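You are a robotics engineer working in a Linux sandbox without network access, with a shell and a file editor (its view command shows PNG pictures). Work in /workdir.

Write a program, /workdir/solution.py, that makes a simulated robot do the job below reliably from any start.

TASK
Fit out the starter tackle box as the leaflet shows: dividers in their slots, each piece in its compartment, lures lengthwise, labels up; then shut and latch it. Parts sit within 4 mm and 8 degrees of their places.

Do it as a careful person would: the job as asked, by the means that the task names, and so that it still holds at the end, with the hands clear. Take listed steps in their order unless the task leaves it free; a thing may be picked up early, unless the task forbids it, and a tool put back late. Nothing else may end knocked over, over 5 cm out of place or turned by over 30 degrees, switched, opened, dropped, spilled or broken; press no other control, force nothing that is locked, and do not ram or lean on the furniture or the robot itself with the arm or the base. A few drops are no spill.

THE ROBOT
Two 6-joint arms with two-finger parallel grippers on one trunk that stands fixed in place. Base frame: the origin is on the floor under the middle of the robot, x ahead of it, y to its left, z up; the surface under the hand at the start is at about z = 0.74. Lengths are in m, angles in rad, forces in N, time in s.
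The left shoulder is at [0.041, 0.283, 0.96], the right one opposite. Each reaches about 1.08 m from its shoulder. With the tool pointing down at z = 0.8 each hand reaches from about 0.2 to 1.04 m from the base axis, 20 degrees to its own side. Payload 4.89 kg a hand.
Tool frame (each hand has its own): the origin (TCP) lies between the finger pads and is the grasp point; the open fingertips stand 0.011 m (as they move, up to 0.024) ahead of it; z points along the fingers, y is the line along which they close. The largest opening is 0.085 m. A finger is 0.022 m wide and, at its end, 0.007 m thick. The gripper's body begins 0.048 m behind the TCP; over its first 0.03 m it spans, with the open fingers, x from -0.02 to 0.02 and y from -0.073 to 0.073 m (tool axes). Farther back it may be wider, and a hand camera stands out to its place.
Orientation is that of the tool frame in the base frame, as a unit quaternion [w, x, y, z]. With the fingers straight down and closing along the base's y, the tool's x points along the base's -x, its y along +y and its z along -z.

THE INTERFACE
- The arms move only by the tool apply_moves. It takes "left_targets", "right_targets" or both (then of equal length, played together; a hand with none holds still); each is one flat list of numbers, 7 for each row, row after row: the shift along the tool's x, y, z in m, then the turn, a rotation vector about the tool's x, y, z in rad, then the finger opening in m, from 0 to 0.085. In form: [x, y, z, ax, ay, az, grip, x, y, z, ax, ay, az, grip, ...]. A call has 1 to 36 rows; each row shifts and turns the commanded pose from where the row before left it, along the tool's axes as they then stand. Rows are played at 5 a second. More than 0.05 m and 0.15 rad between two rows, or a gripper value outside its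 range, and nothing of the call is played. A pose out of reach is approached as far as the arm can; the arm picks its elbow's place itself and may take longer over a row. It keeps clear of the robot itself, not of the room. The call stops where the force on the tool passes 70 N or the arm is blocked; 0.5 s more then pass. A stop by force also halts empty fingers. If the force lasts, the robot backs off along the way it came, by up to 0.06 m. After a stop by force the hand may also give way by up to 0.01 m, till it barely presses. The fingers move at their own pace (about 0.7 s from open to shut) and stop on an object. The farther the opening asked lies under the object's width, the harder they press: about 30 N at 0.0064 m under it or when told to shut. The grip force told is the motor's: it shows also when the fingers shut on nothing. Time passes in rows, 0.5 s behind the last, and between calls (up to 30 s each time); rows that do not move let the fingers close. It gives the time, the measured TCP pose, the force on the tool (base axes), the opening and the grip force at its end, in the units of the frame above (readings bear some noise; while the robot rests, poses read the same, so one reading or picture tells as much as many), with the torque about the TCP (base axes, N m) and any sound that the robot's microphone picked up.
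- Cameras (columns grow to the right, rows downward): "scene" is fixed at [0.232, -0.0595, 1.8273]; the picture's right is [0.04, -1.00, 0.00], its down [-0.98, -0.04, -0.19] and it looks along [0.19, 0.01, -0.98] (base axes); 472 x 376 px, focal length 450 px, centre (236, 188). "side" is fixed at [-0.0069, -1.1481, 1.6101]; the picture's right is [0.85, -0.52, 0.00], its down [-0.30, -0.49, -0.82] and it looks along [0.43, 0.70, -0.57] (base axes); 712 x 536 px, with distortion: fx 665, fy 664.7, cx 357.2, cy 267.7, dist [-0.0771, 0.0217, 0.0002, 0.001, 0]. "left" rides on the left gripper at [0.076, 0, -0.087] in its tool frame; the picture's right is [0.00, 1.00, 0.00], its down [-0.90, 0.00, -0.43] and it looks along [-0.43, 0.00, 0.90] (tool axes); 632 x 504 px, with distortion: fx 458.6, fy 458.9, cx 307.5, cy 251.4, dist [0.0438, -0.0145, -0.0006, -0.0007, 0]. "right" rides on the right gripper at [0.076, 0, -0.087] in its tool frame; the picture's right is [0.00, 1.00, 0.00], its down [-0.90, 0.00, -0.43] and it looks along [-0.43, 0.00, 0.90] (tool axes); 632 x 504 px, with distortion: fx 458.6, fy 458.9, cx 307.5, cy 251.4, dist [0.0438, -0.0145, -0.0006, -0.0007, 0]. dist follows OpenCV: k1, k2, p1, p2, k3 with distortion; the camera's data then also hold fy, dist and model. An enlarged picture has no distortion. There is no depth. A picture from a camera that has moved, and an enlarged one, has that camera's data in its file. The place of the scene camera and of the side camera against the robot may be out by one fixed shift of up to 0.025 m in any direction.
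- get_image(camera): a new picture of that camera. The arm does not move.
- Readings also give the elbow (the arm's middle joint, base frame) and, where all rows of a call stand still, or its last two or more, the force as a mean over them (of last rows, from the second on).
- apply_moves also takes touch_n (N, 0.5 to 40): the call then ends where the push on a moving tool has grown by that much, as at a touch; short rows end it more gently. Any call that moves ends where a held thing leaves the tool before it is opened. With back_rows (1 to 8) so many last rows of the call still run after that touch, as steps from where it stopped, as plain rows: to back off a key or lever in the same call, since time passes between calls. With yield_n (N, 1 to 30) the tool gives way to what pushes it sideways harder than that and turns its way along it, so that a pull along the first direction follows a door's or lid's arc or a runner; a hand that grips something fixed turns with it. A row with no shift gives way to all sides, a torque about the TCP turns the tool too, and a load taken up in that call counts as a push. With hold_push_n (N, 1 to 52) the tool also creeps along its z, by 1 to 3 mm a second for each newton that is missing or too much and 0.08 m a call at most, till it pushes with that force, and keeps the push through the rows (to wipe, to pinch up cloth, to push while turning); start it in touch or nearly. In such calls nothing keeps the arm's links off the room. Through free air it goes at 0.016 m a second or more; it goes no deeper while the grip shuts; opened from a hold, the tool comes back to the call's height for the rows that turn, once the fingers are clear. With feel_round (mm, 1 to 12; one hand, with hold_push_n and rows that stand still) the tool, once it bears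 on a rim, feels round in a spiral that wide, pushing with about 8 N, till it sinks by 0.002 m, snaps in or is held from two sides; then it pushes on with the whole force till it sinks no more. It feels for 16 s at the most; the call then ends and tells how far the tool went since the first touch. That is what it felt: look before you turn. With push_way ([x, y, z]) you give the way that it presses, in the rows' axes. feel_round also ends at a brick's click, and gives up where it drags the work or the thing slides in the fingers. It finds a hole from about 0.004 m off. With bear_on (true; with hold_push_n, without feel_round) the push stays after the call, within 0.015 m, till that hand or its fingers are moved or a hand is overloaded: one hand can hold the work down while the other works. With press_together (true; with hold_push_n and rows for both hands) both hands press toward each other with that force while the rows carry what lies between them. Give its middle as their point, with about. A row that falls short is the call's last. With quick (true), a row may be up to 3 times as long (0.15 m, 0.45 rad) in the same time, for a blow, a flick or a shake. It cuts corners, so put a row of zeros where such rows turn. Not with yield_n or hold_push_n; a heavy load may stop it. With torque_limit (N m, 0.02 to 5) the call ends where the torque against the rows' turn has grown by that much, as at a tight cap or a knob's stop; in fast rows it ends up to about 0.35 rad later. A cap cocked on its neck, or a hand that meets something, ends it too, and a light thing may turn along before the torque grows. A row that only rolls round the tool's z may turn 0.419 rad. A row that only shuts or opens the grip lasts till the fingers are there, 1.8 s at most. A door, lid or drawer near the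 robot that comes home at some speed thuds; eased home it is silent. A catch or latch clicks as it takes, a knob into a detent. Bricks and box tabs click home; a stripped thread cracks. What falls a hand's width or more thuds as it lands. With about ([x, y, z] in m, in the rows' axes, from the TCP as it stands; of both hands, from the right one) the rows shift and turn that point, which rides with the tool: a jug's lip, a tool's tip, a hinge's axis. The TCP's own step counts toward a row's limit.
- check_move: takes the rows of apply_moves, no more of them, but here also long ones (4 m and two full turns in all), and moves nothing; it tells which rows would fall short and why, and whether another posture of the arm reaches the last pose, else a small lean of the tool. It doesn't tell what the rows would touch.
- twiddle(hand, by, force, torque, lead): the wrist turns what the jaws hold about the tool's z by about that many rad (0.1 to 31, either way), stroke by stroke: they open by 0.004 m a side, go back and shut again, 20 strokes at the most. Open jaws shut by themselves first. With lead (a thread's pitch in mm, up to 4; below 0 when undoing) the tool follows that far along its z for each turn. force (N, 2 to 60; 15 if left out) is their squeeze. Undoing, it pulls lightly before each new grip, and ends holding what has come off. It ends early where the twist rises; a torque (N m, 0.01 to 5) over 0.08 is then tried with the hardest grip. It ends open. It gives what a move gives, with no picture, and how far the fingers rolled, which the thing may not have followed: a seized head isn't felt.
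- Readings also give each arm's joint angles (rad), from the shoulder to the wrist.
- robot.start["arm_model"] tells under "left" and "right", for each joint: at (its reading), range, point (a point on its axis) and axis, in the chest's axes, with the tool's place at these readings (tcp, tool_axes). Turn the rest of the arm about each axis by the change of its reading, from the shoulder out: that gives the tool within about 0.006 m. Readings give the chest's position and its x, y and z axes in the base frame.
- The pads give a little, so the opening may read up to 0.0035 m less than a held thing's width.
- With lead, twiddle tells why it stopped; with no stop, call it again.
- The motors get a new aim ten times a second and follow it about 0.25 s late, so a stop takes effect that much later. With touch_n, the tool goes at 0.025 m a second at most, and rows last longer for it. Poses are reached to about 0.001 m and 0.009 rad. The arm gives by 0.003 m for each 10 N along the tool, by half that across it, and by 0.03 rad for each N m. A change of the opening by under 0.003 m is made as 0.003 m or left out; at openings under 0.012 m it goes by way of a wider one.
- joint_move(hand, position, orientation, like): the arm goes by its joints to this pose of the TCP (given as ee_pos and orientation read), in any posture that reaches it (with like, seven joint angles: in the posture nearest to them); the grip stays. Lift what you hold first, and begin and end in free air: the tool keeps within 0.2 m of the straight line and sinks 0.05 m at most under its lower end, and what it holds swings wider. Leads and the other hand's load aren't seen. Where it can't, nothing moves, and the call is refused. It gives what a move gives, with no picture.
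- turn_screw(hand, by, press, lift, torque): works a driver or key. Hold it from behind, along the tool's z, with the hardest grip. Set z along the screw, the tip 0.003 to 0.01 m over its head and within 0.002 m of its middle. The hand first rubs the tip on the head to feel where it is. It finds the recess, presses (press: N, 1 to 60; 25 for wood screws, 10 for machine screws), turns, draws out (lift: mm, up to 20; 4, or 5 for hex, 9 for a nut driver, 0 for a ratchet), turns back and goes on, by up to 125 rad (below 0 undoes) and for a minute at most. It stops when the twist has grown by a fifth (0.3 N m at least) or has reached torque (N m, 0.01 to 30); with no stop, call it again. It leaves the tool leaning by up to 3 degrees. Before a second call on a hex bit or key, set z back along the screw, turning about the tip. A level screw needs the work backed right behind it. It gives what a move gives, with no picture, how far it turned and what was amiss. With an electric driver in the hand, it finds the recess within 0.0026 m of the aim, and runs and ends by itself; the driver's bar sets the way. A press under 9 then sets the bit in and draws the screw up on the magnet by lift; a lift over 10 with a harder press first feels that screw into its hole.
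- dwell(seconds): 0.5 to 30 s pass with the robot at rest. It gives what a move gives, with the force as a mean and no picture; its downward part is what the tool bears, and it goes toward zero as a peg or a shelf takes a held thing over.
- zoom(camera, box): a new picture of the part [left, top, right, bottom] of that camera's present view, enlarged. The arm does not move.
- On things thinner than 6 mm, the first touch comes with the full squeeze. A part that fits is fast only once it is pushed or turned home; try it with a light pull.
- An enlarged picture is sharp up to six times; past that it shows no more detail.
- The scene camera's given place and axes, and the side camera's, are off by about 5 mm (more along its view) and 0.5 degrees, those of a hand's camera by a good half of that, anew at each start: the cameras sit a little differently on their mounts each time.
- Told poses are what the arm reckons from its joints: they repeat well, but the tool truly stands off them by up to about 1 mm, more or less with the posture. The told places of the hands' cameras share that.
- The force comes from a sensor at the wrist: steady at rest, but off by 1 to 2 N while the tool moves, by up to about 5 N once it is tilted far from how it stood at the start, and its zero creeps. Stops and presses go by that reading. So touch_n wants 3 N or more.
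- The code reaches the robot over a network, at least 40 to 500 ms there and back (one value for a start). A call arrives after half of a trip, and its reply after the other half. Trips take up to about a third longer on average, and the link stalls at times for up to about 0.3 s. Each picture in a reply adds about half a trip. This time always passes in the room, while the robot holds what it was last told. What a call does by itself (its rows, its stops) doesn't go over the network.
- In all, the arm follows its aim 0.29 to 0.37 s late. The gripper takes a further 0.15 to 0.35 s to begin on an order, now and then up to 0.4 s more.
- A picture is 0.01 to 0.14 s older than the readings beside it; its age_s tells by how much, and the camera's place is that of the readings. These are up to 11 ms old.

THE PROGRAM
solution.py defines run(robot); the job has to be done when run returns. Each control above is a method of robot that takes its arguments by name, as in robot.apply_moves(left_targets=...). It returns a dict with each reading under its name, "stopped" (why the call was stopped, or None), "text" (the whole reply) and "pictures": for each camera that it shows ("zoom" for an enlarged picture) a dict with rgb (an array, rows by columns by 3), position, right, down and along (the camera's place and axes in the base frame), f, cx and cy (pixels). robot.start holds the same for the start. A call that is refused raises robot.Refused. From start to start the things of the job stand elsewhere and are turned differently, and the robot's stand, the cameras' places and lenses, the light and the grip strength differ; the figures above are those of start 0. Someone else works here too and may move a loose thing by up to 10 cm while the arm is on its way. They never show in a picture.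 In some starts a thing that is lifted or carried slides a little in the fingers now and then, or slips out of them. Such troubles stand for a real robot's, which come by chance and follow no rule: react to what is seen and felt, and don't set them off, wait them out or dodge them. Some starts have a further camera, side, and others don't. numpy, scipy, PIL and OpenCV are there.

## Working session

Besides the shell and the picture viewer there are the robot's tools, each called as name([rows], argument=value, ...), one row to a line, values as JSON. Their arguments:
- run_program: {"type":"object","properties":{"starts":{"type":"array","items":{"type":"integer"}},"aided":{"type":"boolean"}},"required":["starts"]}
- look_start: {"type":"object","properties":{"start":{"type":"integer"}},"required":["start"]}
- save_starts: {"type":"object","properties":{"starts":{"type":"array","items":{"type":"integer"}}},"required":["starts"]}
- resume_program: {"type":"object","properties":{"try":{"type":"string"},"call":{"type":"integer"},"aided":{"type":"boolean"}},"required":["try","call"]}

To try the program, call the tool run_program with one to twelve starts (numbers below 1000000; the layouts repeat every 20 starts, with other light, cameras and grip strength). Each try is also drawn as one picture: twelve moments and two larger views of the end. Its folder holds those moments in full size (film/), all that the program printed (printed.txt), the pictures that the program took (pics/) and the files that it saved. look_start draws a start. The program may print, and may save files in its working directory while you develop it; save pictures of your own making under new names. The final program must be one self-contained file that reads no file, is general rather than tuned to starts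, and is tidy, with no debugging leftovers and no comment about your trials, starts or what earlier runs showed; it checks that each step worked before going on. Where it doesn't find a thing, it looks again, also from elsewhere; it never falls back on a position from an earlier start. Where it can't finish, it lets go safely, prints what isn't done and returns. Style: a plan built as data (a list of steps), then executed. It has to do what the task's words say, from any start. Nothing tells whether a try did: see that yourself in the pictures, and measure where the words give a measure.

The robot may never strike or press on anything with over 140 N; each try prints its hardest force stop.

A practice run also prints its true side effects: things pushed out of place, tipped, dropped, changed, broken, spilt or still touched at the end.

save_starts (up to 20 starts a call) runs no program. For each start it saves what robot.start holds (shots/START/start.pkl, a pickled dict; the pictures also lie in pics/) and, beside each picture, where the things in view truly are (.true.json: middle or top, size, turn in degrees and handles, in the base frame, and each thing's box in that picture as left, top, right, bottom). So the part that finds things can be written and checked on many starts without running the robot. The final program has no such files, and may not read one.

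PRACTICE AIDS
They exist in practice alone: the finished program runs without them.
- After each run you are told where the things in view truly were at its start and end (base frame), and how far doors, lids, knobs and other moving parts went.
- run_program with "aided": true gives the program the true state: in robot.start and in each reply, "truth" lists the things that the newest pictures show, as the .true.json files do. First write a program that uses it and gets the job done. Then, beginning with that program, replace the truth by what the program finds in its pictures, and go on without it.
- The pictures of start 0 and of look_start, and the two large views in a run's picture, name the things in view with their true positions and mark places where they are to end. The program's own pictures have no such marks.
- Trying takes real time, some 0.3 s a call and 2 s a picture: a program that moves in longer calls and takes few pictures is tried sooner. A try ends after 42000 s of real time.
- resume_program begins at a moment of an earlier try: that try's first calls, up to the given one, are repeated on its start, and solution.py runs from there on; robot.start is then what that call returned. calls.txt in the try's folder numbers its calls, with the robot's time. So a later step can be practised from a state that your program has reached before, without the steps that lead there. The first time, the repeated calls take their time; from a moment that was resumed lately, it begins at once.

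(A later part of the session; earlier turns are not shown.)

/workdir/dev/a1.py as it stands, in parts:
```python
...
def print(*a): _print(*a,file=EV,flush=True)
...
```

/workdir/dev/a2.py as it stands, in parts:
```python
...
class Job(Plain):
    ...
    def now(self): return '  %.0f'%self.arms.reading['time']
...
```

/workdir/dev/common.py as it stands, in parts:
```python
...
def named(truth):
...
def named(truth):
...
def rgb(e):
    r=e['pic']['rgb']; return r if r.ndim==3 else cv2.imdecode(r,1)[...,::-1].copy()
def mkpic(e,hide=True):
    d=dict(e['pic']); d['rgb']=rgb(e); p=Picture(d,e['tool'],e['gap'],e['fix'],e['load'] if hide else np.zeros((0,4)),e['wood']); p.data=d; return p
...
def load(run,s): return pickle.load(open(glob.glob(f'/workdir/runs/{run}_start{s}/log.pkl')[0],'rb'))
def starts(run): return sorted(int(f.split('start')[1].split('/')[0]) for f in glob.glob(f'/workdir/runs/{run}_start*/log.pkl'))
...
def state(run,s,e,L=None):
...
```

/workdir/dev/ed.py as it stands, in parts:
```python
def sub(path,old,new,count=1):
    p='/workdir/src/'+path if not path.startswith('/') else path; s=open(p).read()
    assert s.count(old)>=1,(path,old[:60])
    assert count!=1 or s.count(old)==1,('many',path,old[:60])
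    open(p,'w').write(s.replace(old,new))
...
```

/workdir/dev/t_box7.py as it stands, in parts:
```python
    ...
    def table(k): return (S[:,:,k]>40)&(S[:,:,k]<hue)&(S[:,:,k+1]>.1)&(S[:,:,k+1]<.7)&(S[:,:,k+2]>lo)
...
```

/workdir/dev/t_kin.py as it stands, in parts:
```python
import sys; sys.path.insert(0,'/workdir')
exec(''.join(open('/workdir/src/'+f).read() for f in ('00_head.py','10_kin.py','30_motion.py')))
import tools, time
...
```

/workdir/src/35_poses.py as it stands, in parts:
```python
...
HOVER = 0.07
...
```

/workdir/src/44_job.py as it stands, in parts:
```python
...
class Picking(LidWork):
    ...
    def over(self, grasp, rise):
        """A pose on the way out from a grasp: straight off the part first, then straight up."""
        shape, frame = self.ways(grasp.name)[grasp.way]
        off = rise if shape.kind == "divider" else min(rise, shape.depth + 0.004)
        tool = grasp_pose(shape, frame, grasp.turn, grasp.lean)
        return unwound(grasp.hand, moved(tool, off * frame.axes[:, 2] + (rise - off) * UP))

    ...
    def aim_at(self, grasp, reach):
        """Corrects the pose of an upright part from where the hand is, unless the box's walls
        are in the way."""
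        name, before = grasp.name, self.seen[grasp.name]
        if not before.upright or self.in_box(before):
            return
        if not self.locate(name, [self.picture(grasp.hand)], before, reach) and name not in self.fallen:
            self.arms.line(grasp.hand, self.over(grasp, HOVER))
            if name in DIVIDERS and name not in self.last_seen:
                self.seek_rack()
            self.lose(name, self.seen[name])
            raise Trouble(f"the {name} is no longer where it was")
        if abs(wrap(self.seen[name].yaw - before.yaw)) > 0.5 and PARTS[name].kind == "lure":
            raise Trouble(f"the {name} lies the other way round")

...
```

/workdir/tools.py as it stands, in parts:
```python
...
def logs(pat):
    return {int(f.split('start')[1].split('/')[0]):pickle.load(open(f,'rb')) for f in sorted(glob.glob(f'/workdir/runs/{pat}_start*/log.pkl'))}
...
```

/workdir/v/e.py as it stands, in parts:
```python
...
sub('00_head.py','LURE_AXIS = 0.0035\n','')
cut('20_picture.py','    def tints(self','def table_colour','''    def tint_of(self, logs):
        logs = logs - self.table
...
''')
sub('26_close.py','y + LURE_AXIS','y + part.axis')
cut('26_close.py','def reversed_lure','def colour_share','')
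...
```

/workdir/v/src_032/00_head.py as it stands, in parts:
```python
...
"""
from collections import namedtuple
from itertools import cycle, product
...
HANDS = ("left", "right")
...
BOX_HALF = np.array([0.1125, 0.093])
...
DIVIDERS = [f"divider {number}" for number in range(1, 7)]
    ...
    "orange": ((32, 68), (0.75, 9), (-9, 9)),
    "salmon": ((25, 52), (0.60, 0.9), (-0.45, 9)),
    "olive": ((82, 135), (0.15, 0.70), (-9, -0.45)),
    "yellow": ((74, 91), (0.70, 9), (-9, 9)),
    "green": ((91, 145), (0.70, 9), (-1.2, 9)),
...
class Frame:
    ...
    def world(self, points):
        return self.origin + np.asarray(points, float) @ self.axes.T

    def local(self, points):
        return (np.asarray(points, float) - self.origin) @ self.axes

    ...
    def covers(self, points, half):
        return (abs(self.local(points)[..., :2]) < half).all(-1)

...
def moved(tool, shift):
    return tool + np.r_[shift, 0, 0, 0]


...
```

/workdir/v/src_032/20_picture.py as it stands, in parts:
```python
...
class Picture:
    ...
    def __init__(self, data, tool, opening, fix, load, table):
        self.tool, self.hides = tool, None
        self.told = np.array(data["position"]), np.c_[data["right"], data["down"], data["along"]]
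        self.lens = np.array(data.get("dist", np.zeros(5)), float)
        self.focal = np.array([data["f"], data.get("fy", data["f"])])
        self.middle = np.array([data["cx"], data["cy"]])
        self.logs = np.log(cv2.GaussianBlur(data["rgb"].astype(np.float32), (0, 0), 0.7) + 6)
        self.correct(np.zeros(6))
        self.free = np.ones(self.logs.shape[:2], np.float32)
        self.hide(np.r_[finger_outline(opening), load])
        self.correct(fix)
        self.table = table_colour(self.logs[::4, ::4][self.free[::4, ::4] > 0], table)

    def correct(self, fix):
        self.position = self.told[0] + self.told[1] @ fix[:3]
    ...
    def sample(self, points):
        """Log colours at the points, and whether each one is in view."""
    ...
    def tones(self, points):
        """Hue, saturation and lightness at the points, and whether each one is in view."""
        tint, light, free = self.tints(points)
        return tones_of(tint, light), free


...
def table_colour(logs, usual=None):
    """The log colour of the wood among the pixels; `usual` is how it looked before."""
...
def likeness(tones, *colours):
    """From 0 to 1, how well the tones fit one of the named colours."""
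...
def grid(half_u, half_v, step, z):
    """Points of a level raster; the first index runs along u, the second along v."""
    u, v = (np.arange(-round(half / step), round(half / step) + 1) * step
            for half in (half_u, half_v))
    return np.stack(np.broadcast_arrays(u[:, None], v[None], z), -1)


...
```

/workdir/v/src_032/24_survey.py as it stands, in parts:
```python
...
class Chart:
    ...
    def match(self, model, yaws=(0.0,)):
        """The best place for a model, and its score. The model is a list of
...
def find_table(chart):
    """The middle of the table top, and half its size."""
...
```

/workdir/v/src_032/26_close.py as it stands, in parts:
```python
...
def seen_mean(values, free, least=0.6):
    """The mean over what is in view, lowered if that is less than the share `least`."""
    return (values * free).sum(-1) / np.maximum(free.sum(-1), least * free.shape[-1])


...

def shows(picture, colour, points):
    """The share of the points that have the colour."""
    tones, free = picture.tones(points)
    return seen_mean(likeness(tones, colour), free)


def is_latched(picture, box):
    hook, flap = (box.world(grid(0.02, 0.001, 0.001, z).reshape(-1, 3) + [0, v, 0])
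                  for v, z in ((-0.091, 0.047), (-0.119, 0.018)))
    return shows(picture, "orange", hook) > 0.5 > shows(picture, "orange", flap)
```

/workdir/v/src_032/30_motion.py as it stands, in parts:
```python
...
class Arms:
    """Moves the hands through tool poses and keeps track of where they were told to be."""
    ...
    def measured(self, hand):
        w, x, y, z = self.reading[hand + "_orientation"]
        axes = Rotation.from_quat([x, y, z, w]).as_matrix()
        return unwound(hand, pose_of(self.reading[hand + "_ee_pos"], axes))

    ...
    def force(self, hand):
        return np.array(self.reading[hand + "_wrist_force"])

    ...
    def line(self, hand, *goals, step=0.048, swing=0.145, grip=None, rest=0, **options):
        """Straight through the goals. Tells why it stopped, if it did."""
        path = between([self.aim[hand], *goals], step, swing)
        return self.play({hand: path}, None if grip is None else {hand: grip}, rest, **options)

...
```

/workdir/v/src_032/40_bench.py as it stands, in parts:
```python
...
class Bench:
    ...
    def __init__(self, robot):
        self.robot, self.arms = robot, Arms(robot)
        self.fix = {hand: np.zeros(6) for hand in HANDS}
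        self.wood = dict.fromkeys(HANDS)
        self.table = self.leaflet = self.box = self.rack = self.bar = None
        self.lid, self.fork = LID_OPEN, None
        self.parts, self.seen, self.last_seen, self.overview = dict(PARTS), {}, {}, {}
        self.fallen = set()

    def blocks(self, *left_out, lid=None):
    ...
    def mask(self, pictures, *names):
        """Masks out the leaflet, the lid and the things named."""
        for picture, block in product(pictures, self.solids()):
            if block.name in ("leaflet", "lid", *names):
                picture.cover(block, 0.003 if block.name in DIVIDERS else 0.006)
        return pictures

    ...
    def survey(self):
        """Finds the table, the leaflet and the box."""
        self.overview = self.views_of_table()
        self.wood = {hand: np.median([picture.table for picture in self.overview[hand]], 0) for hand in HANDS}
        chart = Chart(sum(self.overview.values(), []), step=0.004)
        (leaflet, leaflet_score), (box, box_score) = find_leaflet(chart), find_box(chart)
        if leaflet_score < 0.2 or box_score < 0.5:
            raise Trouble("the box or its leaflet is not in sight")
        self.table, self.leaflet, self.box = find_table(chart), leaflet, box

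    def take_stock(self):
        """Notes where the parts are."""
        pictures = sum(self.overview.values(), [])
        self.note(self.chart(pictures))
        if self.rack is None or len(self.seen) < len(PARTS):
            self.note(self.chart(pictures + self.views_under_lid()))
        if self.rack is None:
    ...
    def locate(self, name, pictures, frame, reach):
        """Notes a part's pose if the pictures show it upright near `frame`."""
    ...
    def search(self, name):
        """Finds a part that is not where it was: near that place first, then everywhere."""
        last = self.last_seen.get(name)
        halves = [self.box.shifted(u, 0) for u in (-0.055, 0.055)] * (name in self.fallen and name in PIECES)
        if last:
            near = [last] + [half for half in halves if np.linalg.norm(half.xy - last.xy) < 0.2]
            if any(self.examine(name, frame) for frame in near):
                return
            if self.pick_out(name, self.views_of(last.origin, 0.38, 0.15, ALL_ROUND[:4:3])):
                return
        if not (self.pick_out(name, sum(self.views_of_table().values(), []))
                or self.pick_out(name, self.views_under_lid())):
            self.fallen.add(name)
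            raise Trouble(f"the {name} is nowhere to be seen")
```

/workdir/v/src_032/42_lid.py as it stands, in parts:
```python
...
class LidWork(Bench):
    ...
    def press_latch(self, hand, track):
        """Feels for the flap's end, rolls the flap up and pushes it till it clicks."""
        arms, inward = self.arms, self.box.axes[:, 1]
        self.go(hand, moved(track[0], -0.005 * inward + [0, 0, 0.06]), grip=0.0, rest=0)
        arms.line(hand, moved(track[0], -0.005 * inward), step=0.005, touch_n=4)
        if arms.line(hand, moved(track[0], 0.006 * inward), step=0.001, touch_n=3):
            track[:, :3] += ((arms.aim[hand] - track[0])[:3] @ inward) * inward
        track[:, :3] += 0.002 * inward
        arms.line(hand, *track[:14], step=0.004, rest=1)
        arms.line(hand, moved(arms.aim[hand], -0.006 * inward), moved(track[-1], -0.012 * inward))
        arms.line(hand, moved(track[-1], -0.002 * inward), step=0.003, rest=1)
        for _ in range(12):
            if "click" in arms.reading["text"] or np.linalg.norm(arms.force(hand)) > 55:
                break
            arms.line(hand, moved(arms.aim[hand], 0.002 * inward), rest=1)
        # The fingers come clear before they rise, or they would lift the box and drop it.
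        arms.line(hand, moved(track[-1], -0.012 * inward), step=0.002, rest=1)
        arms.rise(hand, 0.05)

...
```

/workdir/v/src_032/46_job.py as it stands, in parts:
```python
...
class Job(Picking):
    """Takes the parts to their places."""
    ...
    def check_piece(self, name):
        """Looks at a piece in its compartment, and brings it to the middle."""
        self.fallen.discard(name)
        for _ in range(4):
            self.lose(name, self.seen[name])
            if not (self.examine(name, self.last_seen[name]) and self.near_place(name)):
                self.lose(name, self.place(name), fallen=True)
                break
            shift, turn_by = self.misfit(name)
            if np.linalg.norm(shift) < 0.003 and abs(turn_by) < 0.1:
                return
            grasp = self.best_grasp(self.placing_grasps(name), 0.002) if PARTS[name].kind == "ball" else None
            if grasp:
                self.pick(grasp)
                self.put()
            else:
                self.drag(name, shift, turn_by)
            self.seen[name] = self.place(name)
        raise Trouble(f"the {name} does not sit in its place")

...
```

```bash
cd /workdir && cat > dev/x.py <<'E'
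exec(open('/workdir/dev/common.py').read())
R=pickle.load(open('/workdir/dev/tones.pkl','rb'))
for n in ('popper','sinker','split shot tin','leader spool','green crankbait','divider'):
    for x in sorted([x for x in R if x['n']==n],key=lambda x:x['share'])[:7 if n=='popper' else 4]:
        print(n,x['run'],x['s'],x['hand'],'%.2f %.2f'%(x['r'],x['share']),x['tones'],-np.diff(x['table']),-np.diff(x['wood']),np.exp(x['table'])-6)
X=[x for x in R if x['n']=='popper']
for x in sorted(X,key=lambda x:-x['share'])[:4]: print(x['s'],x['tones'],-np.diff(x['table']))
E
OMP_NUM_THREADS=1 python dev/x.py
```

```text
popper 033 244 right 0.57 0.26 [57.    0.22  0.12] [0.2  0.31] [0.2  0.31] [171.22 138.88 100.32]
popper 033 244 right 0.55 0.27 [56.87  0.22  0.18] [0.2  0.31] [0.2  0.31] [171.22 138.88 100.32]
popper 033 243 right 0.74 0.45 [56.5   0.1  -0.19] [0.24 0.43] [0.22 0.43] [185.57 144.31  91.83]
popper 031 236 right 0.92 0.54 [52.04  0.08 -0.11] [0.3  0.49] [0.28 0.47] [215.79 157.53  94.12]
popper 033 236 right 0.90 0.57 [55.57  0.07 -0.11] [0.31 0.49] [0.27 0.47] [212.25 154.6   92.38]
popper 024 205 right 0.78 0.60 [53.61  0.08 -0.03] [0.25 0.45] [0.24 0.45] [174.42 134.31  83.1 ]
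popper 024 204 right 0.67 0.64 [58.71  0.16  0.05] [0.28 0.43] [0.22 0.38] [206.69 155.39  99.29]
sinker 024 201 left 0.70 0.29 [38.61  0.2  -0.86] [0.33 0.46] [0.33 0.46] [139.31  98.58  59.74]
sinker 030 228 left 0.73 0.48 [10.71  0.12 -0.82] [0.27 0.49] [0.27 0.49] [166.47 125.43  74.83]
sinker 030 224 left 0.85 0.48 [-79.27   0.04  -0.21] [0.25 0.46] [0.25 0.46] [190.63 147.09  90.84]
sinker 030 224 left 0.81 0.54 [-98.91   0.04  -0.2 ] [0.25 0.46] [0.25 0.46] [190.63 147.09  90.84]
split shot tin 031 238 left 1.00 0.35 [57.39  0.21 -1.07] [0.37 0.49] [0.34 0.51] [134.17  90.87  53.27]
split shot tin 032 238 left 1.00 0.35 [56.55  0.21 -1.09] [0.37 0.49] [0.35 0.51] [141.58  96.23  56.48]
split shot tin 033 238 left 1.00 0.38 [53.72  0.21 -1.09] [0.36 0.49] [0.34 0.51] [146.18 100.39  59.49]
split shot tin 024 207 left 1.00 0.45 [51.51  0.14 -1.28] [0.32 0.49] [0.31 0.49] [153.85 109.77  64.82]
leader spool 031 234 right 0.77 0.43 [-95.78   0.22  -0.45] [0.28 0.38] [0.29 0.41] [163.42 121.43  80.99]
leader spool 029 214 right 0.59 0.46 [-95.13   0.22  -0.43] [0.22 0.41] [0.22 0.44] [169.97 134.69  86.97]
leader spool 031 236 right 1.00 0.56 [-102.52    0.28   -0.37] [0.33 0.47] [0.28 0.47] [167.89 118.84  72.04]
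leader spool 030 225 left 0.58 0.64 [-114.27    0.25    0.03] [0.31 0.46] [0.28 0.46] [141.58 102.27  62.24]
green crankbait 033 244 right 0.80 0.63 [91.62  1.36 -0.59] [0.2  0.31] [0.2  0.31] [171.22 138.88 100.32]
green crankbait 033 244 right 0.79 0.66 [92.86  1.32 -0.44] [0.2  0.31] [0.2  0.31] [171.22 138.88 100.32]
green crankbait 031 237 right 0.86 0.69 [97.06  1.17 -0.39] [0.25 0.43] [0.22 0.42] [178.09 137.99  87.9 ]
green crankbait 031 232 left 0.76 0.69 [100.82   1.1   -0.15] [0.25 0.43] [0.27 0.47] [201.   155.8   99.71]
divider 029 215 left 0.49 0.62 [52.81  0.94 -0.97] [0.31 0.49] [0.28 0.45] [230.63 167.24 100.18]
divider 024 201 left 0.70 0.91 [55.28  0.99 -0.84] [0.33 0.49] [0.33 0.46] [153.67 108.88  64.45]
divider 030 224 left 0.64 0.91 [52.44  0.95 -0.85] [0.25 0.46] [0.25 0.46] [194.63 149.49  91.92]
divider 031 230 right 0.67 0.96 [55.    0.98 -1.02] [0.31 0.48] [0.29 0.44] [200.3  144.8   87.37]
202 [56.86  0.05  0.28] [0.29 0.44]
206 [49.35  0.07  0.34] [0.25 0.44]
207 [80.26  0.05  0.28] [0.28 0.47]
207 [56.88  0.08  0.16] [0.28 0.47]
```

```bash
cd /workdir && cat > dev/x.py <<'E'
exec(open('/workdir/dev/common.py').read())
L=load('033',244); ims=[]
for e in L[:10]:
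    p=mkpic(e); print(e['hand'],-np.diff(p.table)); ims.append(cv2.resize(rgb(e)[...,::-1],None,fx=.45,fy=.45,interpolation=cv2.INTER_AREA))
cv2.imwrite('/workdir/v/o.png',np.vstack([np.hstack(ims[0::2]),np.hstack(ims[1::2])]))
E
OMP_NUM_THREADS=1 python dev/x.py
```

```text
left [0.29 0.45]
right [0.26 0.4 ]
left [0.29 0.45]
right [0.24 0.39]
left [0.29 0.46]
right [0.2  0.28]
left [0.29 0.46]
right [0.23 0.38]
left [0.28 0.46]
right [0.26 0.42]
```

View /workdir/v/o.png

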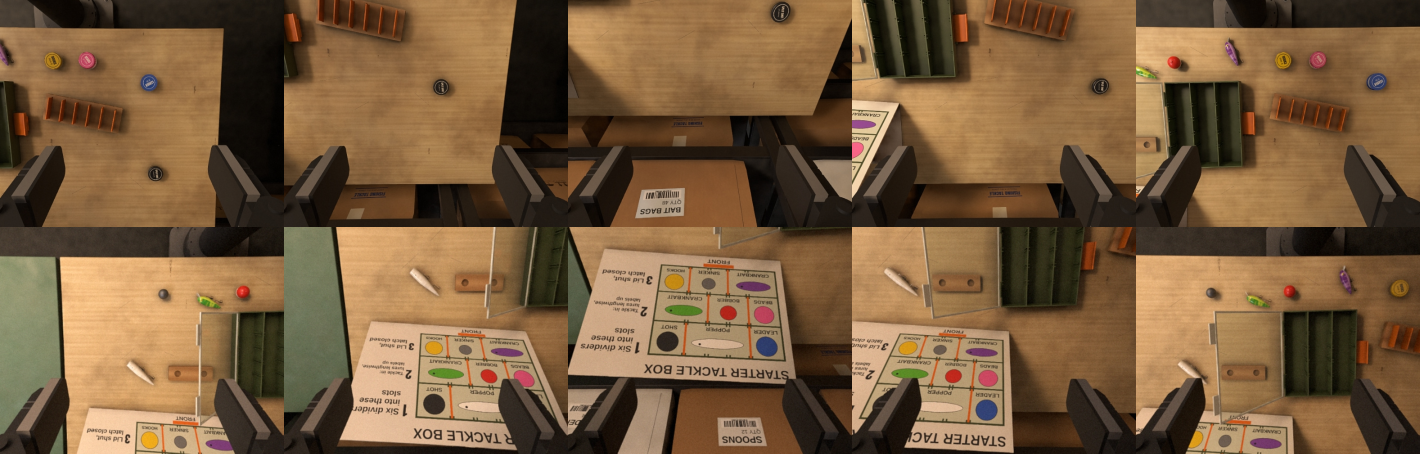

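```bash
cd /workdir && cat > dev/t_wood.py <<'E'
exec(open('/workdir/dev/common.py').read())
rows=[]
for run in ('024','029','030','031','032','033'):
    for s in starts(run):
        L=load(run,s); job=state(run,s,L[12],L)
        for hand in HANDS:
            E=[e for e in L[:10] if e['hand']==hand]; P=[mkpic({**e,'wood':None}) for e in E]
            old=np.median([p.table for p in P],0)
            px=[p.logs[::4,::4][p.free[::4,::4]>0] for p in P]
            first=P[0].table
            for _ in range(3): first=table_colour(px[0],first)
            both=np.concatenate([px[0],px[4]]); b=table_colour(both)
            for _ in range(3): b=table_colour(both,b)
            job.mask(P); pts=job.table[0].world(grid(*job.table[1]-.03,.01,0)).reshape(-1,3); pts=pts[~job.box.covers(pts,BOX_HALF+.03)]
            S=np.concatenate([c[f] for c,f in (p.sample(pts) for p in P)]); true=np.median(-np.diff(S,axis=1),0)
            rows.append((s,hand,true,-np.diff(old)-true,-np.diff(P[0].table)-true,-np.diff(first)-true,-np.diff(b)-true))
A=np.array([r[2:] for r in rows]); print('true',np.percentile(A[:,0],[0,5,50,95,100],axis=0).T)
for k,n in enumerate(('old','first','first shifted','two shifted'),1):
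    d=np.linalg.norm(A[:,k],axis=1); print(n,np.percentile(d,[50,90,97,100])*100,np.mean(A[:,k],0)*100,[(rows[i][:2],A[i,k]) for i in np.argsort(-d)[:3]])
E
OMP_NUM_THREADS=1 timeout 570 python dev/t_wood.py
```

```text
true [[0.22 0.24 0.29 0.33 0.34]
 [0.39 0.42 0.47 0.52 0.52]]
old [ 2.06  5.13  8.03 15.55] [-1.47 -1.94] [((244, 'right'), array([-0.09, -0.13], dtype=float32)), ((200, 'right'), array([-0.05, -0.12], dtype=float32)), ((204, 'right'), array([-0.08, -0.07], dtype=float32))]
first [1.72 3.63 5.41 6.16] [-1.   -1.57] [((215, 'right'), array([-0.06, -0.01], dtype=float32)), ((224, 'right'), array([-0.04, -0.05], dtype=float32)), ((235, 'right'), array([-0.04, -0.04], dtype=float32))]
first shifted [1.42 2.62 4.44 8.1 ] [-0.83 -1.23] [((215, 'right'), array([-0.08, -0.01], dtype=float32)), ((224, 'right'), array([-0.04, -0.05], dtype=float32)), ((214, 'right'), array([-0.05, -0.04], dtype=float32))]
two shifted [1.04 2.46 3.54 6.14] [-0.58 -0.83] [((224, 'right'), array([-0.03, -0.05], dtype=float32)), ((214, 'right'), array([-0.05, -0.03], dtype=float32)), ((244, 'right'), array([-0.02, -0.04], dtype=float32))]
```

```bash
cd /workdir && for s in 241 236 245; do echo == $s; grep RESULT runs/033_start$s/events.txt | tail -9 | cut -c1-100; grep -A12 "> shut lid" runs/033_start$s/events.txt; done; cat dev/t_jolt.py
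```

```text
== 241
  RESULT sinker [-0.3  1.8] yaw -87 tilt 0 boxerr [0.3 0.6]
  RESULT bobber [-1.8  0.1] yaw -57 tilt 0 boxerr [0.3 0. ]
  RESULT purple crankbait [-0.4 -0.6] yaw -1 tilt 0 boxerr [0.8 0.2]
  RESULT green crankbait [1.  0.2] yaw 1 tilt 0 boxerr [0.5 0.3]
  RESULT popper [-0.7 -0.6] yaw 0 tilt 0 boxerr [0.5 0.2]
  RESULT hook tin [ 0.1 -3. ] yaw 127 tilt 0 boxerr [0.2 0.3]
  RESULT bead jar [ 0.  -1.4] yaw 4 tilt 0 boxerr [0.5 0.3]
  RESULT split shot tin [-1.9 -1.1] yaw 144 tilt 0 boxerr [0.2 0.3]
  RESULT leader spool [1.7 1.8] yaw 108 tilt 0 boxerr [0.4 0.5]
908 > shut lid
936 > latch
  968 heard: click
  980 BOX True 2.5 look_at_box
The box is fitted out, shut and latched.
== 236
  RESULT sinker [1.1 2.1] yaw 118 tilt 0 boxerr [0.5 1.1]
  RESULT bobber [-0.3 -0.7] yaw -45 tilt 0 boxerr [-0.  -0.2]
  RESULT purple crankbait [-0.3  0.9] yaw 1 tilt 0 boxerr [ 0.  -0.3]
  RESULT green crankbait [1.1 0.5] yaw 0 tilt 0 boxerr [-0.1 -0.1]
  RESULT popper [-0.2 -0.5] yaw 0 tilt 0 boxerr [-0.9 -0. ]
  RESULT hook tin [-0.  -0.7] yaw 2 tilt 0 boxerr [-0.6  0.5]
  RESULT bead jar [-0.9 -0.4] yaw 119 tilt 0 boxerr [-0.8 -0. ]
  RESULT split shot tin [-0.2  0.4] yaw -88 tilt 0 boxerr [-1.3 -0.1]
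  RESULT leader spool [0.  0.7] yaw 129 tilt 0 boxerr [-0.3 -0.2]
816 > shut lid
  848 BOX True 2.4 look_at_box
848 > latch
  850 BOX True 2.2 look_at_box
  878 heard: click
  889 BOX True 4.0 look_at_box
The box is fitted out, shut and latched.
== 245
  RESULT sinker [-0.5  1.4] yaw 137 tilt 0 boxerr [-0.5  0.5]
  RESULT bobber [-1.4  0.9] yaw 115 tilt 0 boxerr [-0.7  1. ]
  RESULT purple crankbait [-2.6  0.8] yaw -1 tilt 0 boxerr [-1.   1.2]
  RESULT green crankbait [-1.2  1.2] yaw 0 tilt 0 boxerr [-1.4  0.6]
  RESULT popper [-0.7  0.2] yaw -1 tilt 0 boxerr [-0.9 -0.1]
  RESULT hook tin [-0.3  0.8] yaw -110 tilt 0 boxerr [-0.7  0.7]
  RESULT bead jar [ 0.1 -1.2] yaw -78 tilt 0 boxerr [-0.7 -0. ]
  RESULT split shot tin [-0.6  0.4] yaw -74 tilt 0 boxerr [-0.9  0.2]
  RESULT leader spool [-0.7 -1. ] yaw 105 tilt 0 boxerr [-0.7 -0.1]
942 > shut lid
970 > latch
  1006 heard: click
  1020 BOX True 11.9 look_at_box
The box is fitted out, shut and latched.
exec(open('/workdir/dev/common.py').read())
for run in sys.argv[1:]:
  for s in starts(run):
    L=load(run,s); A=[e for e in L if e['part']=='shut_lid']; B=[e for e in L if e['part']=='latch']
    if not(A and len(B)>1): continue
    def rel(e):
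        T=named(e['truth']); b=tframe(T['box']); return {n:np.r_[b.local(T[n]['centre'])[:2]*1e3,np.degrees(wrap(np.radians(T[n]['yaw'])-b.yaw)),T[n]['tilt']] for n in PIECES if n in T},b
    (a,ba),(b,bb),(c,bc)=rel(A[0]),rel(B[0]),rel(B[-1]); out=''
    for tag,p,q,b0,b1 in(('lid',a,b,ba,bb),('latch',b,c,bb,bc)):
        out+=' | %s box %s'%(tag,np.round(b0.local(b1.origin)[:2]*1e3))
        for n in PIECES:
            if n in p and n in q:
                d=q[n]-p[n]
                if np.hypot(*d[:2])>1.9 or (PIECES[n].kind=='lure' and abs(d[2])>2.5): out+=' %s%s'%(n[:6],np.round(d[:3 if PIECES[n].kind=='lure' else 2]))
    worst=max(c,key=lambda n:np.hypot(*(c[n][:2]-np.array(PLACES[n][:2])*1e3)))
    print(s,out,'| worst',worst[:6],'%.1f'%np.hypot(*(c[worst][:2]-np.array(PLACES[worst][:2])*1e3)))
```

```bash
cd /workdir && OMP_NUM_THREADS=1 python dev/t_jolt.py 030 031 032 033 | cut -c1-200; cat > dev/x.py <<'E'
import glob,re,numpy as np,collections
D=collections.defaultdict(list)
for f in glob.glob('/workdir/runs/03[0-3]_start*/events.txt'):
    R=[l for l in open(f) if 'RESULT' in l][:9]
    for l in R:
        m=re.match(r'\s*RESULT (.*?) \[(.*?)\]',l); v=np.array(m[2].split(),float)
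        if np.hypot(*v)<10: D[m[1]].append(v)
for n,v in D.items():
    v=np.array(v); print(n,len(v),v.mean(0).round(1),v.std(0).round(1),np.percentile(np.hypot(*v.T),[50,90,100]).round(1))
E
python dev/x.py; grep -h " drag " runs/03[0-3]_start*/events.txt | cut -c1-70 | head -40
```

```text
232  | lid box [0. 0.] | latch box [ 0. -1.] | worst popper 3.2
234  | lid box [0. 0.] | latch box [ 0. -1.] | worst sinker 12.3
235  | lid box [0. 0.] | latch box [ 1. -0.] | worst sinker 3.2
237  | lid box [-1.  1.] | latch box [-1. -9.] leader[-2. -1.] bead j[-1. -2.] purple[ 0. -2.  1.] | worst sinker 2.5
230  | lid box [0. 0.] | latch box [-1.  1.] green [1. 2. 0.] | worst hook t 2.9
231  | lid box [-1. -0.] | latch box [-0. -9.] | worst green  2.3
233  | lid box [0. 0.] | latch box [1. 0.] | worst bead j 2.9
238  | lid box [0. 0.] | latch box [1. 1.] | worst purple 2.2
239  | lid box [0. 0.] | latch box [-1. -1.] | worst purple 3.0
236  | lid box [0. 0.] | latch box [-0.  1.] | worst sinker 3.4
238  | lid box [0. 0.] | latch box [1. 1.] | worst sinker 2.0
240  | lid box [0. 0.] | latch box [-0. 23.] | worst split  2.7
241  | lid box [0. 0.] | latch box [1. 2.] | worst hook t 3.6
242  | lid box [-1.  1.] | latch box [ -1. -12.] | worst sinker 2.4
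243  | lid box [0. 0.] | latch box [-0.  3.] | worst sinker 2.8
245  | lid box [0. 0.] | latch box [ -2. -12.] | worst purple 3.5
leader spool 32 [0.4 0.2] [0.8 0.9] [0.9 1.7 3.4]
split shot tin 32 [-0.  -0.5] [1.4 1.2] [1.6 3.1 3.9]
bead jar 31 [0.6 0.2] [0.8 1.1] [1.3 2.2 3.7]
hook tin 32 [ 0.1 -0.1] [1.1 1. ] [1.3 2.3 3.1]
bobber 30 [-0.4 -0.2] [0.9 1.3] [1.6 2.5 3.1]
sinker 30 [-0.3 -0.3] [0.8 1.5] [1.6 2.5 3.2]
popper 20 [-0.2  0.3] [1.1 0.8] [0.9 2.1 3.4]
purple crankbait 21 [-0.2  0.2] [1.6 0.9] [1.5 2.8 2.9]
green crankbait 20 [-0.1  0.3] [1.3 0.8] [1.1 2.5 3.5]
  324 drag leader spool [ 3.4 -0.5  0. ] -0
  365 drag split shot tin [-3.1  3.9  0. ] -0
  407 drag bead jar [-2.7 -1.6  0. ] -0
  498 drag hook tin [ 5.2 -3.6  0. ] 0
  451 drag leader spool [-4.2  5.7  0. ] -0
  394 drag split shot tin [0.6 3.8 0. ] 0
  449 drag bead jar [-3.  -2.4  0. ] -0
  504 drag hook tin [4.5 8.3 0. ] 0
  340 drag leader spool [1.1 4.1 0. ] 0
  442 drag bead jar [2.6 4.9 0. ] 0
  319 drag leader spool [3.4 3.6 0. ] -0
  363 drag split shot tin [3.4 1.1 0. ] -0
  412 drag bead jar [-5.2 -3.9  0. ] -0
  418 drag leader spool [-1.5 -2.7  0. ] 0
  492 drag bead jar [ 4.  -5.9  0. ] 0
  532 drag hook tin [ 4.8 -6.9  0. ] -0
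  577 drag leader spool [-4.3  2.7  0. ] 0
  638 drag split shot tin [5.9 7.1 0. ] 0
  656 drag split shot tin [1.6 2.7 0. ] -0
  1220 drag hook tin [ 2.5 -3.4  0. ] -0
  1338 drag bead jar [-7.5 -1.7  0. ] 0
  1571 drag bead jar [-14.8  -2.    0. ] 0
  458 drag leader spool [-2.   3.7  0. ] 0
  506 drag split shot tin [-3.2 -7.6  0. ] -0
  554 drag bead jar [ 1.5 -3.4  0. ] 0
  685 drag hook tin [ 5.  -1.3  0. ] 0
  365 drag leader spool [ 4.5 -0.6  0. ] -0
  410 drag split shot tin [-4.3  3.5  0. ] -0
  486 drag hook tin [ 3.6 -4.8  0. ] -0
  501 drag hook tin [ 2.3 -2.   0. ] -0
  404 drag leader spool [0.6 5.1 0. ] 0
  566 drag hook tin [-4.4 -4.7  0. ] -0
  305 drag leader spool [-3.6  4.   0. ] -0
  374 drag bead jar [-4.7 -0.6  0. ] -0
  414 drag hook tin [-4.7 -6.1  0. ] 0
  768 drag split shot tin [-3.1  0.8  0. ] 0
  2666 drag divider 3 [-24.2 -15.1   0. ] 3
  503 drag leader spool [-4.6 -0.4  0. ] -0
  651 drag hook tin [ 2.3 -6.9  0. ] -0
  810 drag green crankbait [-3.  -0.5  0. ] -1
```

```bash
cd /workdir && ls runs/033_start245 runs/033_start245/* | head -30; tail -32 runs/033_start245/calls.txt | cut -c1-220
```

```text
runs/033_start245/calls.txt
runs/033_start245/events.txt
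runs/033_start245/film.png
runs/033_start245/log.pkl
runs/033_start245/printed.txt
runs/033_start245/room.pkl
runs/033_start245/solution.py

runs/033_start245:
calls.txt
events.txt
film
film.png
log.pkl
pics
printed.txt
room.pkl
solution.py

runs/033_start245/film:
00_0s.png
01_41s.png
02_78s.png
03_121s.png
04_174s.png
05_261s.png
06_328s.png
07_456s.png
08_630s.png
09_829s.png
476 955.9 s apply_moves
477 956.2 s get_image
478 959.9 s apply_moves
479 964.1 s apply_moves
480 965.7 s apply_moves
481 969.7 s apply_moves
482 969.9 s get_image
483 971.7 s apply_moves
484 972.0 s get_image
485 975.6 s apply_moves
486 979.2 s apply_moves
487 981.9 s apply_moves
488 984.6 s apply_moves
489 987.8 s apply_moves
490 990.3 s apply_moves
491 994.2 s apply_moves
492 995.4 s apply_moves
493 997.3 s apply_moves
494 998.5 s apply_moves
495 999.7 s apply_moves
496 1001.0 s apply_moves
497 1002.2 s apply_moves
498 1003.4 s apply_moves
499 1004.6 s apply_moves
500 1005.9 s apply_moves
501 1009.4 s apply_moves
502 1010.6 s apply_moves
503 1012.9 s apply_moves
504 1016.4 s apply_moves
505 1019.9 s apply_moves
506 1020.1 s get_image
507 1023.5 s apply_moves
```

```bash
cd /workdir && cat dev/mkres.py dev/ed.py; cat > dev/x.py <<'E'
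exec(open('/workdir/dev/ed.py').read())
sub('00_head.py','''    "salmon": ((25, 52), (0.60, 0.9), (-0.45, 9)),
''','''    "salmon": ((25, 52), (0.60, 0.9), (-0.45, 9)),
    "overexposed orange": ((25, 75), (0.50, 9), (-0.45, 9)),
''')
sub('26_close.py','''def shows(picture, colour, points):
    """The share of the points that have the colour."""
    tones, free = picture.tones(points)
    return seen_mean(likeness(tones, colour), free)
''','''def shows(picture, points, *colours):
    """The share of the points that have one of the colours."""
    tones, free = picture.tones(points)
    return seen_mean(likeness(tones, *colours), free)
''')
sub('26_close.py','''shows(picture, "orange", hook) > 0.5 > shows(picture, "orange", flap)''','''shows(picture, hook, "orange", "overexposed orange") > 0.5 > shows(picture, flap, "orange")''')
sub('20_picture.py','''        self.table = table_colour(self.logs[::4, ::4][self.free[::4, ::4] > 0], table)

''','''        self.balance(table)

    def balance(self, usual):
        self.table = table_colour(self.logs[::4, ::4][self.free[::4, ::4] > 0], usual)

''')
sub('40_bench.py','''        self.wood = {hand: np.median([picture.table for picture in self.overview[hand]], 0) for hand in HANDS}
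''','')
sub('40_bench.py','''        self.table, self.leaflet, self.box = find_table(chart), leaflet, box
''','''        self.table, self.leaflet, self.box = find_table(chart), leaflet, box
        top = self.table[0].world(grid(*self.table[1] - 0.03, 0.01, 0))
        for hand, pictures in self.overview.items():
            samples = [picture.sample(top) for picture in self.mask(pictures)]
            self.wood[hand] = table_colour(np.concatenate([logs[free] for logs, free in samples]))
            for picture in pictures:
                picture.balance(self.wood[hand])
''')
sub('40_bench.py','''"""Finds the table, the leaflet and the box."""''','''"""Finds the table, the leaflet and the box, and learns how each camera sees the table's wood."""''')
sub('44_job.py','''        """Corrects the pose of an upright part from where the hand is, unless the box's walls
        are in the way."""''','''        """Corrects the pose of an upright part from where the hand is, unless the box's walls
        are in the way. One that does not show is looked for, unless that was done just now."""''')
sub('44_job.py','''before, reach) and name not in self.fallen:
            self.arms.line(grasp.hand, self.over(grasp, HOVER))
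            if name in DIVIDERS and name not in self.last_seen:''','''before, reach) and name not in self.fallen:
            self.arms.line(grasp.hand, self.over(grasp, HOVER))
            if name in DIVIDERS and name not in self.last_seen:''')
E
python dev/x.py; grep -n "shows(" src/*.py
```

```text
"""mkres.py RUN START STEP-TEXT [extra.py]: writes solution.py that goes on from the step's beginning; prints the call number"""
exec(open('/workdir/dev/common.py').read())
run,s,text=sys.argv[1:4]; d=glob.glob(f'/workdir/runs/{run}_start{s}')[0]; nth=0
if '#' in text: text,nth=text.split('#'); nth=int(nth)
lines=[l for l in open(d+'/events.txt') if ' > ' in l]; k=[i for i,l in enumerate(lines) if l.strip().endswith('> '+text)][nth]; t0=float(lines[k].split()[0])
calls=[(int(l.split()[0]),float(l.split()[1])) for l in open(d+'/calls.txt') if l[0].isdigit()]
call=[c for c,t in calls if t<=t0+.5][-1]; L=load(run,s); room=pickle.load(open(d+'/room.pkl','rb'))
before=[e for e in L if e['time']<=t0+.5]; e=next((x for x in L if x['time']>t0+.5),L[-1]); T0=named(L[0]['truth'])
seen={**e['seen']}
rack=e.get('rack') or (*np.mean([T0[n]['centre'][:2] for n in DIVIDERS],0),np.radians(T0['divider 1']['yaw']))
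f=lambda a:np.round(a,6).tolist()
st=dict(fix={h:f([x for x in L if x['hand']==h][-1]['fix']) for h in HANDS},wood={h:f([x for x in L if x['hand']==h][-1]['wood']) for h in HANDS},table=[f(x) for x in room['table']],leaflet=f(room['leaflet']),box=f(e['box']),rack=f(rack),lid=float(e['lid']),seen={n:[f(x) for x in v] for n,v in seen.items()},first=text,nth=nth)
open('/workdir/solution.py','w').write(tools.src()+open('/workdir/dev/a2.py').read()+f'\nST={st!r}\n'+'''
_init=Job.__init__
def _resumed(self,robot):
    _init(self,robot); self.fix={h:np.array(v) for h,v in ST['fix'].items()}; self.wood={h:np.array(v) for h,v in ST['wood'].items()}
    self.table=(Frame(*ST['table'][0],0),np.array(ST['table'][1])); self.leaflet=Frame(*ST['leaflet']); self.box=Frame(*ST['box']); self.rack=Frame(*ST['rack']); self.lid=ST['lid']
    self.seen={n:frame_of(np.array(o),np.array(a)) for n,(o,a) in ST['seen'].items()}
Job.__init__=_resumed
_k=[k for k,st in enumerate(PLAN) if ST['first'] in map(describe,st)][min(ST['nth'],1)]
PLAN[:]=[PLAN[_k][list(map(describe,PLAN[_k])).index(ST['first']):]]+PLAN[_k+1:]
'''+''.join(open(x).read() for x in sys.argv[4:]))
print(d.split('/')[-1],'call',call)
def sub(path,old,new,count=1):
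    p='/workdir/src/'+path if not path.startswith('/') else path; s=open(p).read()
    assert s.count(old)>=1,(path,old[:60])
    assert count!=1 or s.count(old)==1,('many',path,old[:60])
    open(p,'w').write(s.replace(old,new))
def cut(path,start,end,new):
    p='/workdir/src/'+path if not path.startswith('/') else path; s=open(p).read()
    a=s.index(start); b=s.index(end,a+1) if end else len(s)
    open(p,'w').write(s[:a]+new+s[b:])
src/26_close.py:225:def shows(picture, points, *colours):
src/26_close.py:234:    return shows(picture, hook, "orange", "overexposed orange") > 0.5 > shows(picture, flap, "orange")
```

```bash
cd /workdir && cat > dev/x.py <<'E'
exec(open('/workdir/dev/ed.py').read())
sub('44_job.py','''are in the way. One that does not show is looked for, unless that was done just now."""''','''are in the way. One that has fallen, or been searched for twice, need not show from here."""''')
sub('44_job.py','''        if not self.locate(name, [self.picture(grasp.hand)], before, reach) and name not in self.fallen:
''','''        excused = name in self.fallen or self.searches[name] > 1
        if not self.locate(name, [self.picture(grasp.hand)], before, reach) and not excused:
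''')
sub('40_bench.py','''        self.fallen = set()
''','''        self.fallen, self.searches = set(), Counter()
''')
sub('40_bench.py','''        last = self.last_seen.get(name)
''','''        self.searches[name] += 1
        last = self.last_seen.get(name)
''')
sub('00_head.py','from collections import namedtuple','from collections import Counter, namedtuple')
sub('46_job.py','''        """Looks at a piece in its compartment, and brings it to the middle."""
        self.fallen.discard(name)
        for _ in range(4):''','''        """Looks at a piece in its compartment, and brings it to the middle, or nearly so if it resists."""
        self.fallen.discard(name)
        for tolerance in (0.002, 0.0022, 0.0026, 0.003, 0.003):''')
sub('46_job.py','if np.linalg.norm(shift) < 0.003 and abs(turn_by) < 0.1:','if np.linalg.norm(shift) < tolerance and abs(turn_by) < 0.1:')
E
python dev/x.py; cat > dev/l4.py <<'E'

_play=Arms.play
def _logged(self,paths,*a,**k):
    r=_play(self,paths,*a,**k); job=JOB[0]
    if job.tag=='latch':
        T=named(self.reading.get('truth',[])); B=BOX0.setdefault(0,job.box)
        print('  %.1f'%self.reading['time'],list(paths),*[f'{h[0]} {B.local(self.measured(h)[:3])*1e3} aim {B.local(self.aim[h][:3])[1:]*1e3} F {self.force(h)@B.axes}' for h in HANDS],'box',B.local(T['box']['centre'])*1e3 if 'box' in T else None,T['box']['tilt'] if 'box' in T else '')
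    return r
Arms.play=_logged; JOB=[]; BOX0={}
_i2=Job.__init__
def _i3(self,robot): _i2(self,robot); JOB.append(self)
Job.__init__=_i3
E
OMP_NUM_THREADS=1 python dev/mkres.py 033 245 latch dev/l4.py
```

```text
033_start245 call 482
```

resume_program(try="033_start245", call=482, aided=true)

```text
start 245: the program ran to its end; ended at 1023 s after 25 calls; force stops 0; side effects: none; picture: runs/034_start245/film.png
truly, at the start (base frame, m): starter tackle box middle [0.642, -0.098, 0.76], turned -12.0 degrees; divider middle [0.737, 0.279, 0.762], turned -103.0 degrees; divider middle [0.73, 0.246, 0.762], turned -103.0 degrees; divider middle [0.722, 0.212, 0.762], turned -103.0 degrees; divider middle [0.715, 0.179, 0.762], turned -103.0 degrees; divider middle [0.708, 0.146, 0.762], turned -103.0 degrees; divider middle [0.7, 0.113, 0.762], turned -103.0 degrees; leader spool middle [0.536, 0.136, 0.749], turned -53.0 degrees; popper middle [0.583, -0.492, 0.749], turned -174.0 degrees; split shot tin middle [0.44, -0.093, 0.75], turned -163.0 degrees; bead jar middle [0.583, 0.257, 0.754], turned -77.0 degrees; bobber middle [0.446, -0.206, 0.756], turned 24.0 degrees; crankbait middle [0.538, -0.307, 0.748], turned 57.0 degrees; crankbait middle [0.451, -0.308, 0.748], turned 76.0 degrees; cannonball sinker middle [0.81, -0.303, 0.753], turned 47.0 degrees; hook tin middle [0.429, 0.123, 0.75], turned -112.0 degrees
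truly, at the end (base frame, m): starter tackle box middle [0.639, -0.108, 0.76], turned -11.0 degrees; divider middle [0.597, -0.037, 0.761], turned -11.0 degrees; divider middle [0.704, -0.058, 0.761], turned -11.0 degrees; divider middle [0.585, -0.097, 0.761], turned -10.0 degrees; divider middle [0.657, -0.111, 0.761], turned -11.0 degrees; divider middle [0.61, -0.164, 0.761], turned -11.0 degrees; divider middle [0.682, -0.178, 0.761], turned -11.0 degrees; leader spool middle [0.569, -0.033, 0.753], turned 94.0 degrees; popper middle [0.65, -0.048, 0.753], turned -12.0 degrees; split shot tin middle [0.732, -0.064, 0.754], turned -85.0 degrees; bead jar middle [0.558, -0.093, 0.758], turned -89.0 degrees; bobber middle [0.62, -0.103, 0.76], turned 104.0 degrees; crankbait middle [0.701, -0.119, 0.752], turned -11.0 degrees; crankbait middle [0.562, -0.154, 0.752], turned -12.0 degrees; cannonball sinker middle [0.645, -0.17, 0.757], turned 125.0 degrees; hook tin middle [0.709, -0.183, 0.754], turned -122.0 degrees
```

```bash
cd /workdir && cat runs/034_start245/events.txt | sed 's/  */ /g' | cut -c1-230
```

```text
970 > latch
 971.5 ['right'] l [-350.5 508.2 359.1] aim [508.2 359.1] F [-0.2 -0. 0.1] r [ -0.4 -29.7 170.3] aim [-30.2 170.4] F [0.5 0. 0.2] box [ 1.3 0.4 20. ] 0
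 975.1 ['right'] l [-350.5 508.1 359.2] aim [508.2 359.1] F [-0.2 -0. 0.4] r [-163.1 -411.4 360.1] aim [-413.2 360. ] F [0.5 0.8 0.3] box [ 1.3 0.4 20. ] 0
 978.7 ['left'] l [ -0.2 109.9 77.5] aim [110.1 78.3] F [-0.3 0.4 0.3] r [-162.8 -411.8 360. ] aim [-413.2 360. ] F [0.7 0.6 0.5] box [ 1.3 0.4 20. ] 0
 981.5 ['left'] l [ -0. 105.9 38.1] aim [105.1 38.3] F [-0.4 0.5 0.2] r [-163. -411.6 360. ] aim [-413.2 360. ] F [0.6 0.6 0.5] box [ 1.3 0.4 20. ] 0
 984.4 ['right'] l [ 0.5 105.9 38.1] aim [105.1 38.3] F [-0.5 0.3 -0.1] r [ 0.2 -144.1 89.8] aim [-145.1 89.8] F [-0.3 0.5 0.4] box [ 1.3 0.4 20. ] 0
 987.6 ['right'] l [ 0.7 105.9 38. ] aim [105.1 38.3] F [-0.4 0.1 -0.2] r [ 0.6 -145. 30.5] aim [-145.1 29.8] F [0.5 0.4 0.8] box [ 1.3 0.4 20. ] 0
 990.1 ['right'] l [ 0.8 106.1 38. ] aim [105.1 38.3] F [-0.8 1.1 0. ] r [ 0.6 -139. 30.4] aim [-139. 30.4] F [0.2 0.2 0.4] box [ 0.9 2.3 20. ] 0
 993.9 ['right'] l [ 0.8 106.9 38.2] aim [105.1 38.3] F [-0.2 4.1 -0.2] r [ 0.5 -122.4 58.4] aim [-120. 55.1] F [-1.7 -6.9 10. ] box [ 0.7 3.3 20. ] 0
 995.1 ['right'] l [ 0.8 106.8 38.2] aim [105.1 38.3] F [-0.6 3.4 -0.1] r [ 0.2 -124.9 57.1] aim [-124.7 56.2] F [ 1. -1.4 2.4] box [ 0.9 2.3 20. ] 0
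 997.0 ['right'] l [ 0.8 107. 38.2] aim [105.1 38.3] F [-0.3 3.8 -0.7] r [ 0.4 -117.4 61.7] aim [-114.7 56.2] F [-0.5 -9.4 13.8] box [ 0.7 3.3 20. ] 0
 998.2 ['right'] l [ 0.8 107.2 38.2] aim [105.1 38.3] F [-0.4 4.7 -0.8] r [ 0.2 -115.4 61.9] aim [-112.7 56.2] F [ -1.1 -10.3 15.4] box [ 0.7 3.3 20. ] 0
 999.5 ['right'] l [ 0.7 107.3 38.2] aim [105.1 38.3] F [-0.3 5.2 -0.4] r [ 0.4 -113.6 62. ] aim [-110.7 56.2] F [ -0.9 -10.9 15.4] box [ 0.7 3.3 20. ] 0
 1000.7 ['right'] l [ 0.8 107.4 38.2] aim [105.1 38.3] F [-0.2 5.7 -0.4] r [ 0.5 -111.9 62.3] aim [-108.7 56.2] F [ -1. -11.1 15.9] box [ 0.7 3.3 20. ] 0
 1001.9 ['right'] l [ 0.9 108. 38.3] aim [105.1 38.3] F [-0.5 7.3 -0.4] r [ 0.8 -110.5 62.5] aim [-106.7 56.2] F [ -0.4 -13.3 16.1] box [ 0.5 4.3 20. ] 0
 1003.2 ['right'] l [ 1. 108.6 38.4] aim [105.1 38.3] F [-0.2 9. -0.4] r [ 0.7 -109.4 62.5] aim [-104.7 56.2] F [ -0.8 -15.7 16.5] box [ 1.4 4.5 20. ] 0
 1004.4 ['right'] l [ 1. 109.5 38.3] aim [105.1 38.3] F [-0.5 10.9 -0.2] r [ 0.9 -108.4 62.6] aim [-102.7 56.2] F [ -0.3 -17.3 16.4] box [ 1.2 5.5 20. ] 0
 1006 heard: click
 1005.7 ['right'] l [ 1.3 110.2 38.2] aim [105.1 38.3] F [-0.6 12.8 -0.4] r [ 0.9 -105.1 63.3] aim [-100.7 56.2] F [ -1.4 -15.3 19.7] box [ 1. 6.4 20. ] 0
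 1009.1 ['right'] l [ 0.6 105.8 38.5] aim [105.1 38.3] F [-0.8 -0.3 0.1] r [ 0.5 -121.7 63.2] aim [-124.7 56.2] F [ 1. 7.3 16.1] box [-0.8 -9.3 20. ] 0
 1010.3 ['right'] l [ 0.9 105.7 38.3] aim [105.1 38.3] F [-0.5 -0.2 -0.1] r [ -0.6 -125.2 106.3] aim [-124.7 106.2] F [0. 0.4 0.1] box [ -0.6 -10.2 20. ] 0
 1012.7 ['left'] l [ 0.7 110.7 98.3] aim [110.1 98.3] F [-0.7 -0. -0.5] r [ -0.5 -125.1 106.2] aim [-124.7 106.2] F [-0.1 0.8 0.3] box [ -0.6 -10.2 20. ] 0
 1016.2 ['left'] l [-352.7 506.3 358.9] aim [507.2 360. ] F [-0.1 -0.5 0.5] r [ -0.5 -124.8 106.3] aim [-124.7 106.2] F [0.3 0.3 0.4] box [ -0.6 -10.2 20. ] 0
 1019.7 ['right'] l [-352.5 506.9 358.9] aim [507.2 360. ] F [-0.2 -0.6 0. ] r [ 0.2 -29.8 170.2] aim [-30.1 170.4] F [ 0.4 -0.2 0.1] box [ -0.6 -10.2 20. ] 0
 1020 BOX True 9.8 look_at_box
 1023.2 ['right'] l [-352.5 506.7 359. ] aim [507.2 360. ] F [-0.5 -0.4 0.2] r [-163.5 -412.4 360.1] aim [-413.2 360. ] F [0.3 0.8 0.4] box [ -0.6 -10.2 20. ] 0
The box is fitted out, shut and latched.
```

```bash
cd /workdir && cat > dev/x.py <<'E'
exec(open('/workdir/dev/ed.py').read())
sub('42_lid.py','''        # The fingers come clear before they rise, or they would lift the box and drop it.
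        arms.line(hand, moved(track[-1], -0.012 * inward), step=0.002, rest=1)
''','''        # The fingers cease to bear on the flap and come clear of it, or they would take the box along.
        away = np.array([arms.aim[hand], moved(track[-1], -0.012 * inward)])
        away[:, 2] = arms.measured(hand)[2]
        arms.line(hand, *away, step=0.002, rest=1)
''')
E
python dev/x.py; OMP_NUM_THREADS=1 python dev/mkres.py 033 245 latch dev/l4.py
```

```text
033_start245 call 482
```

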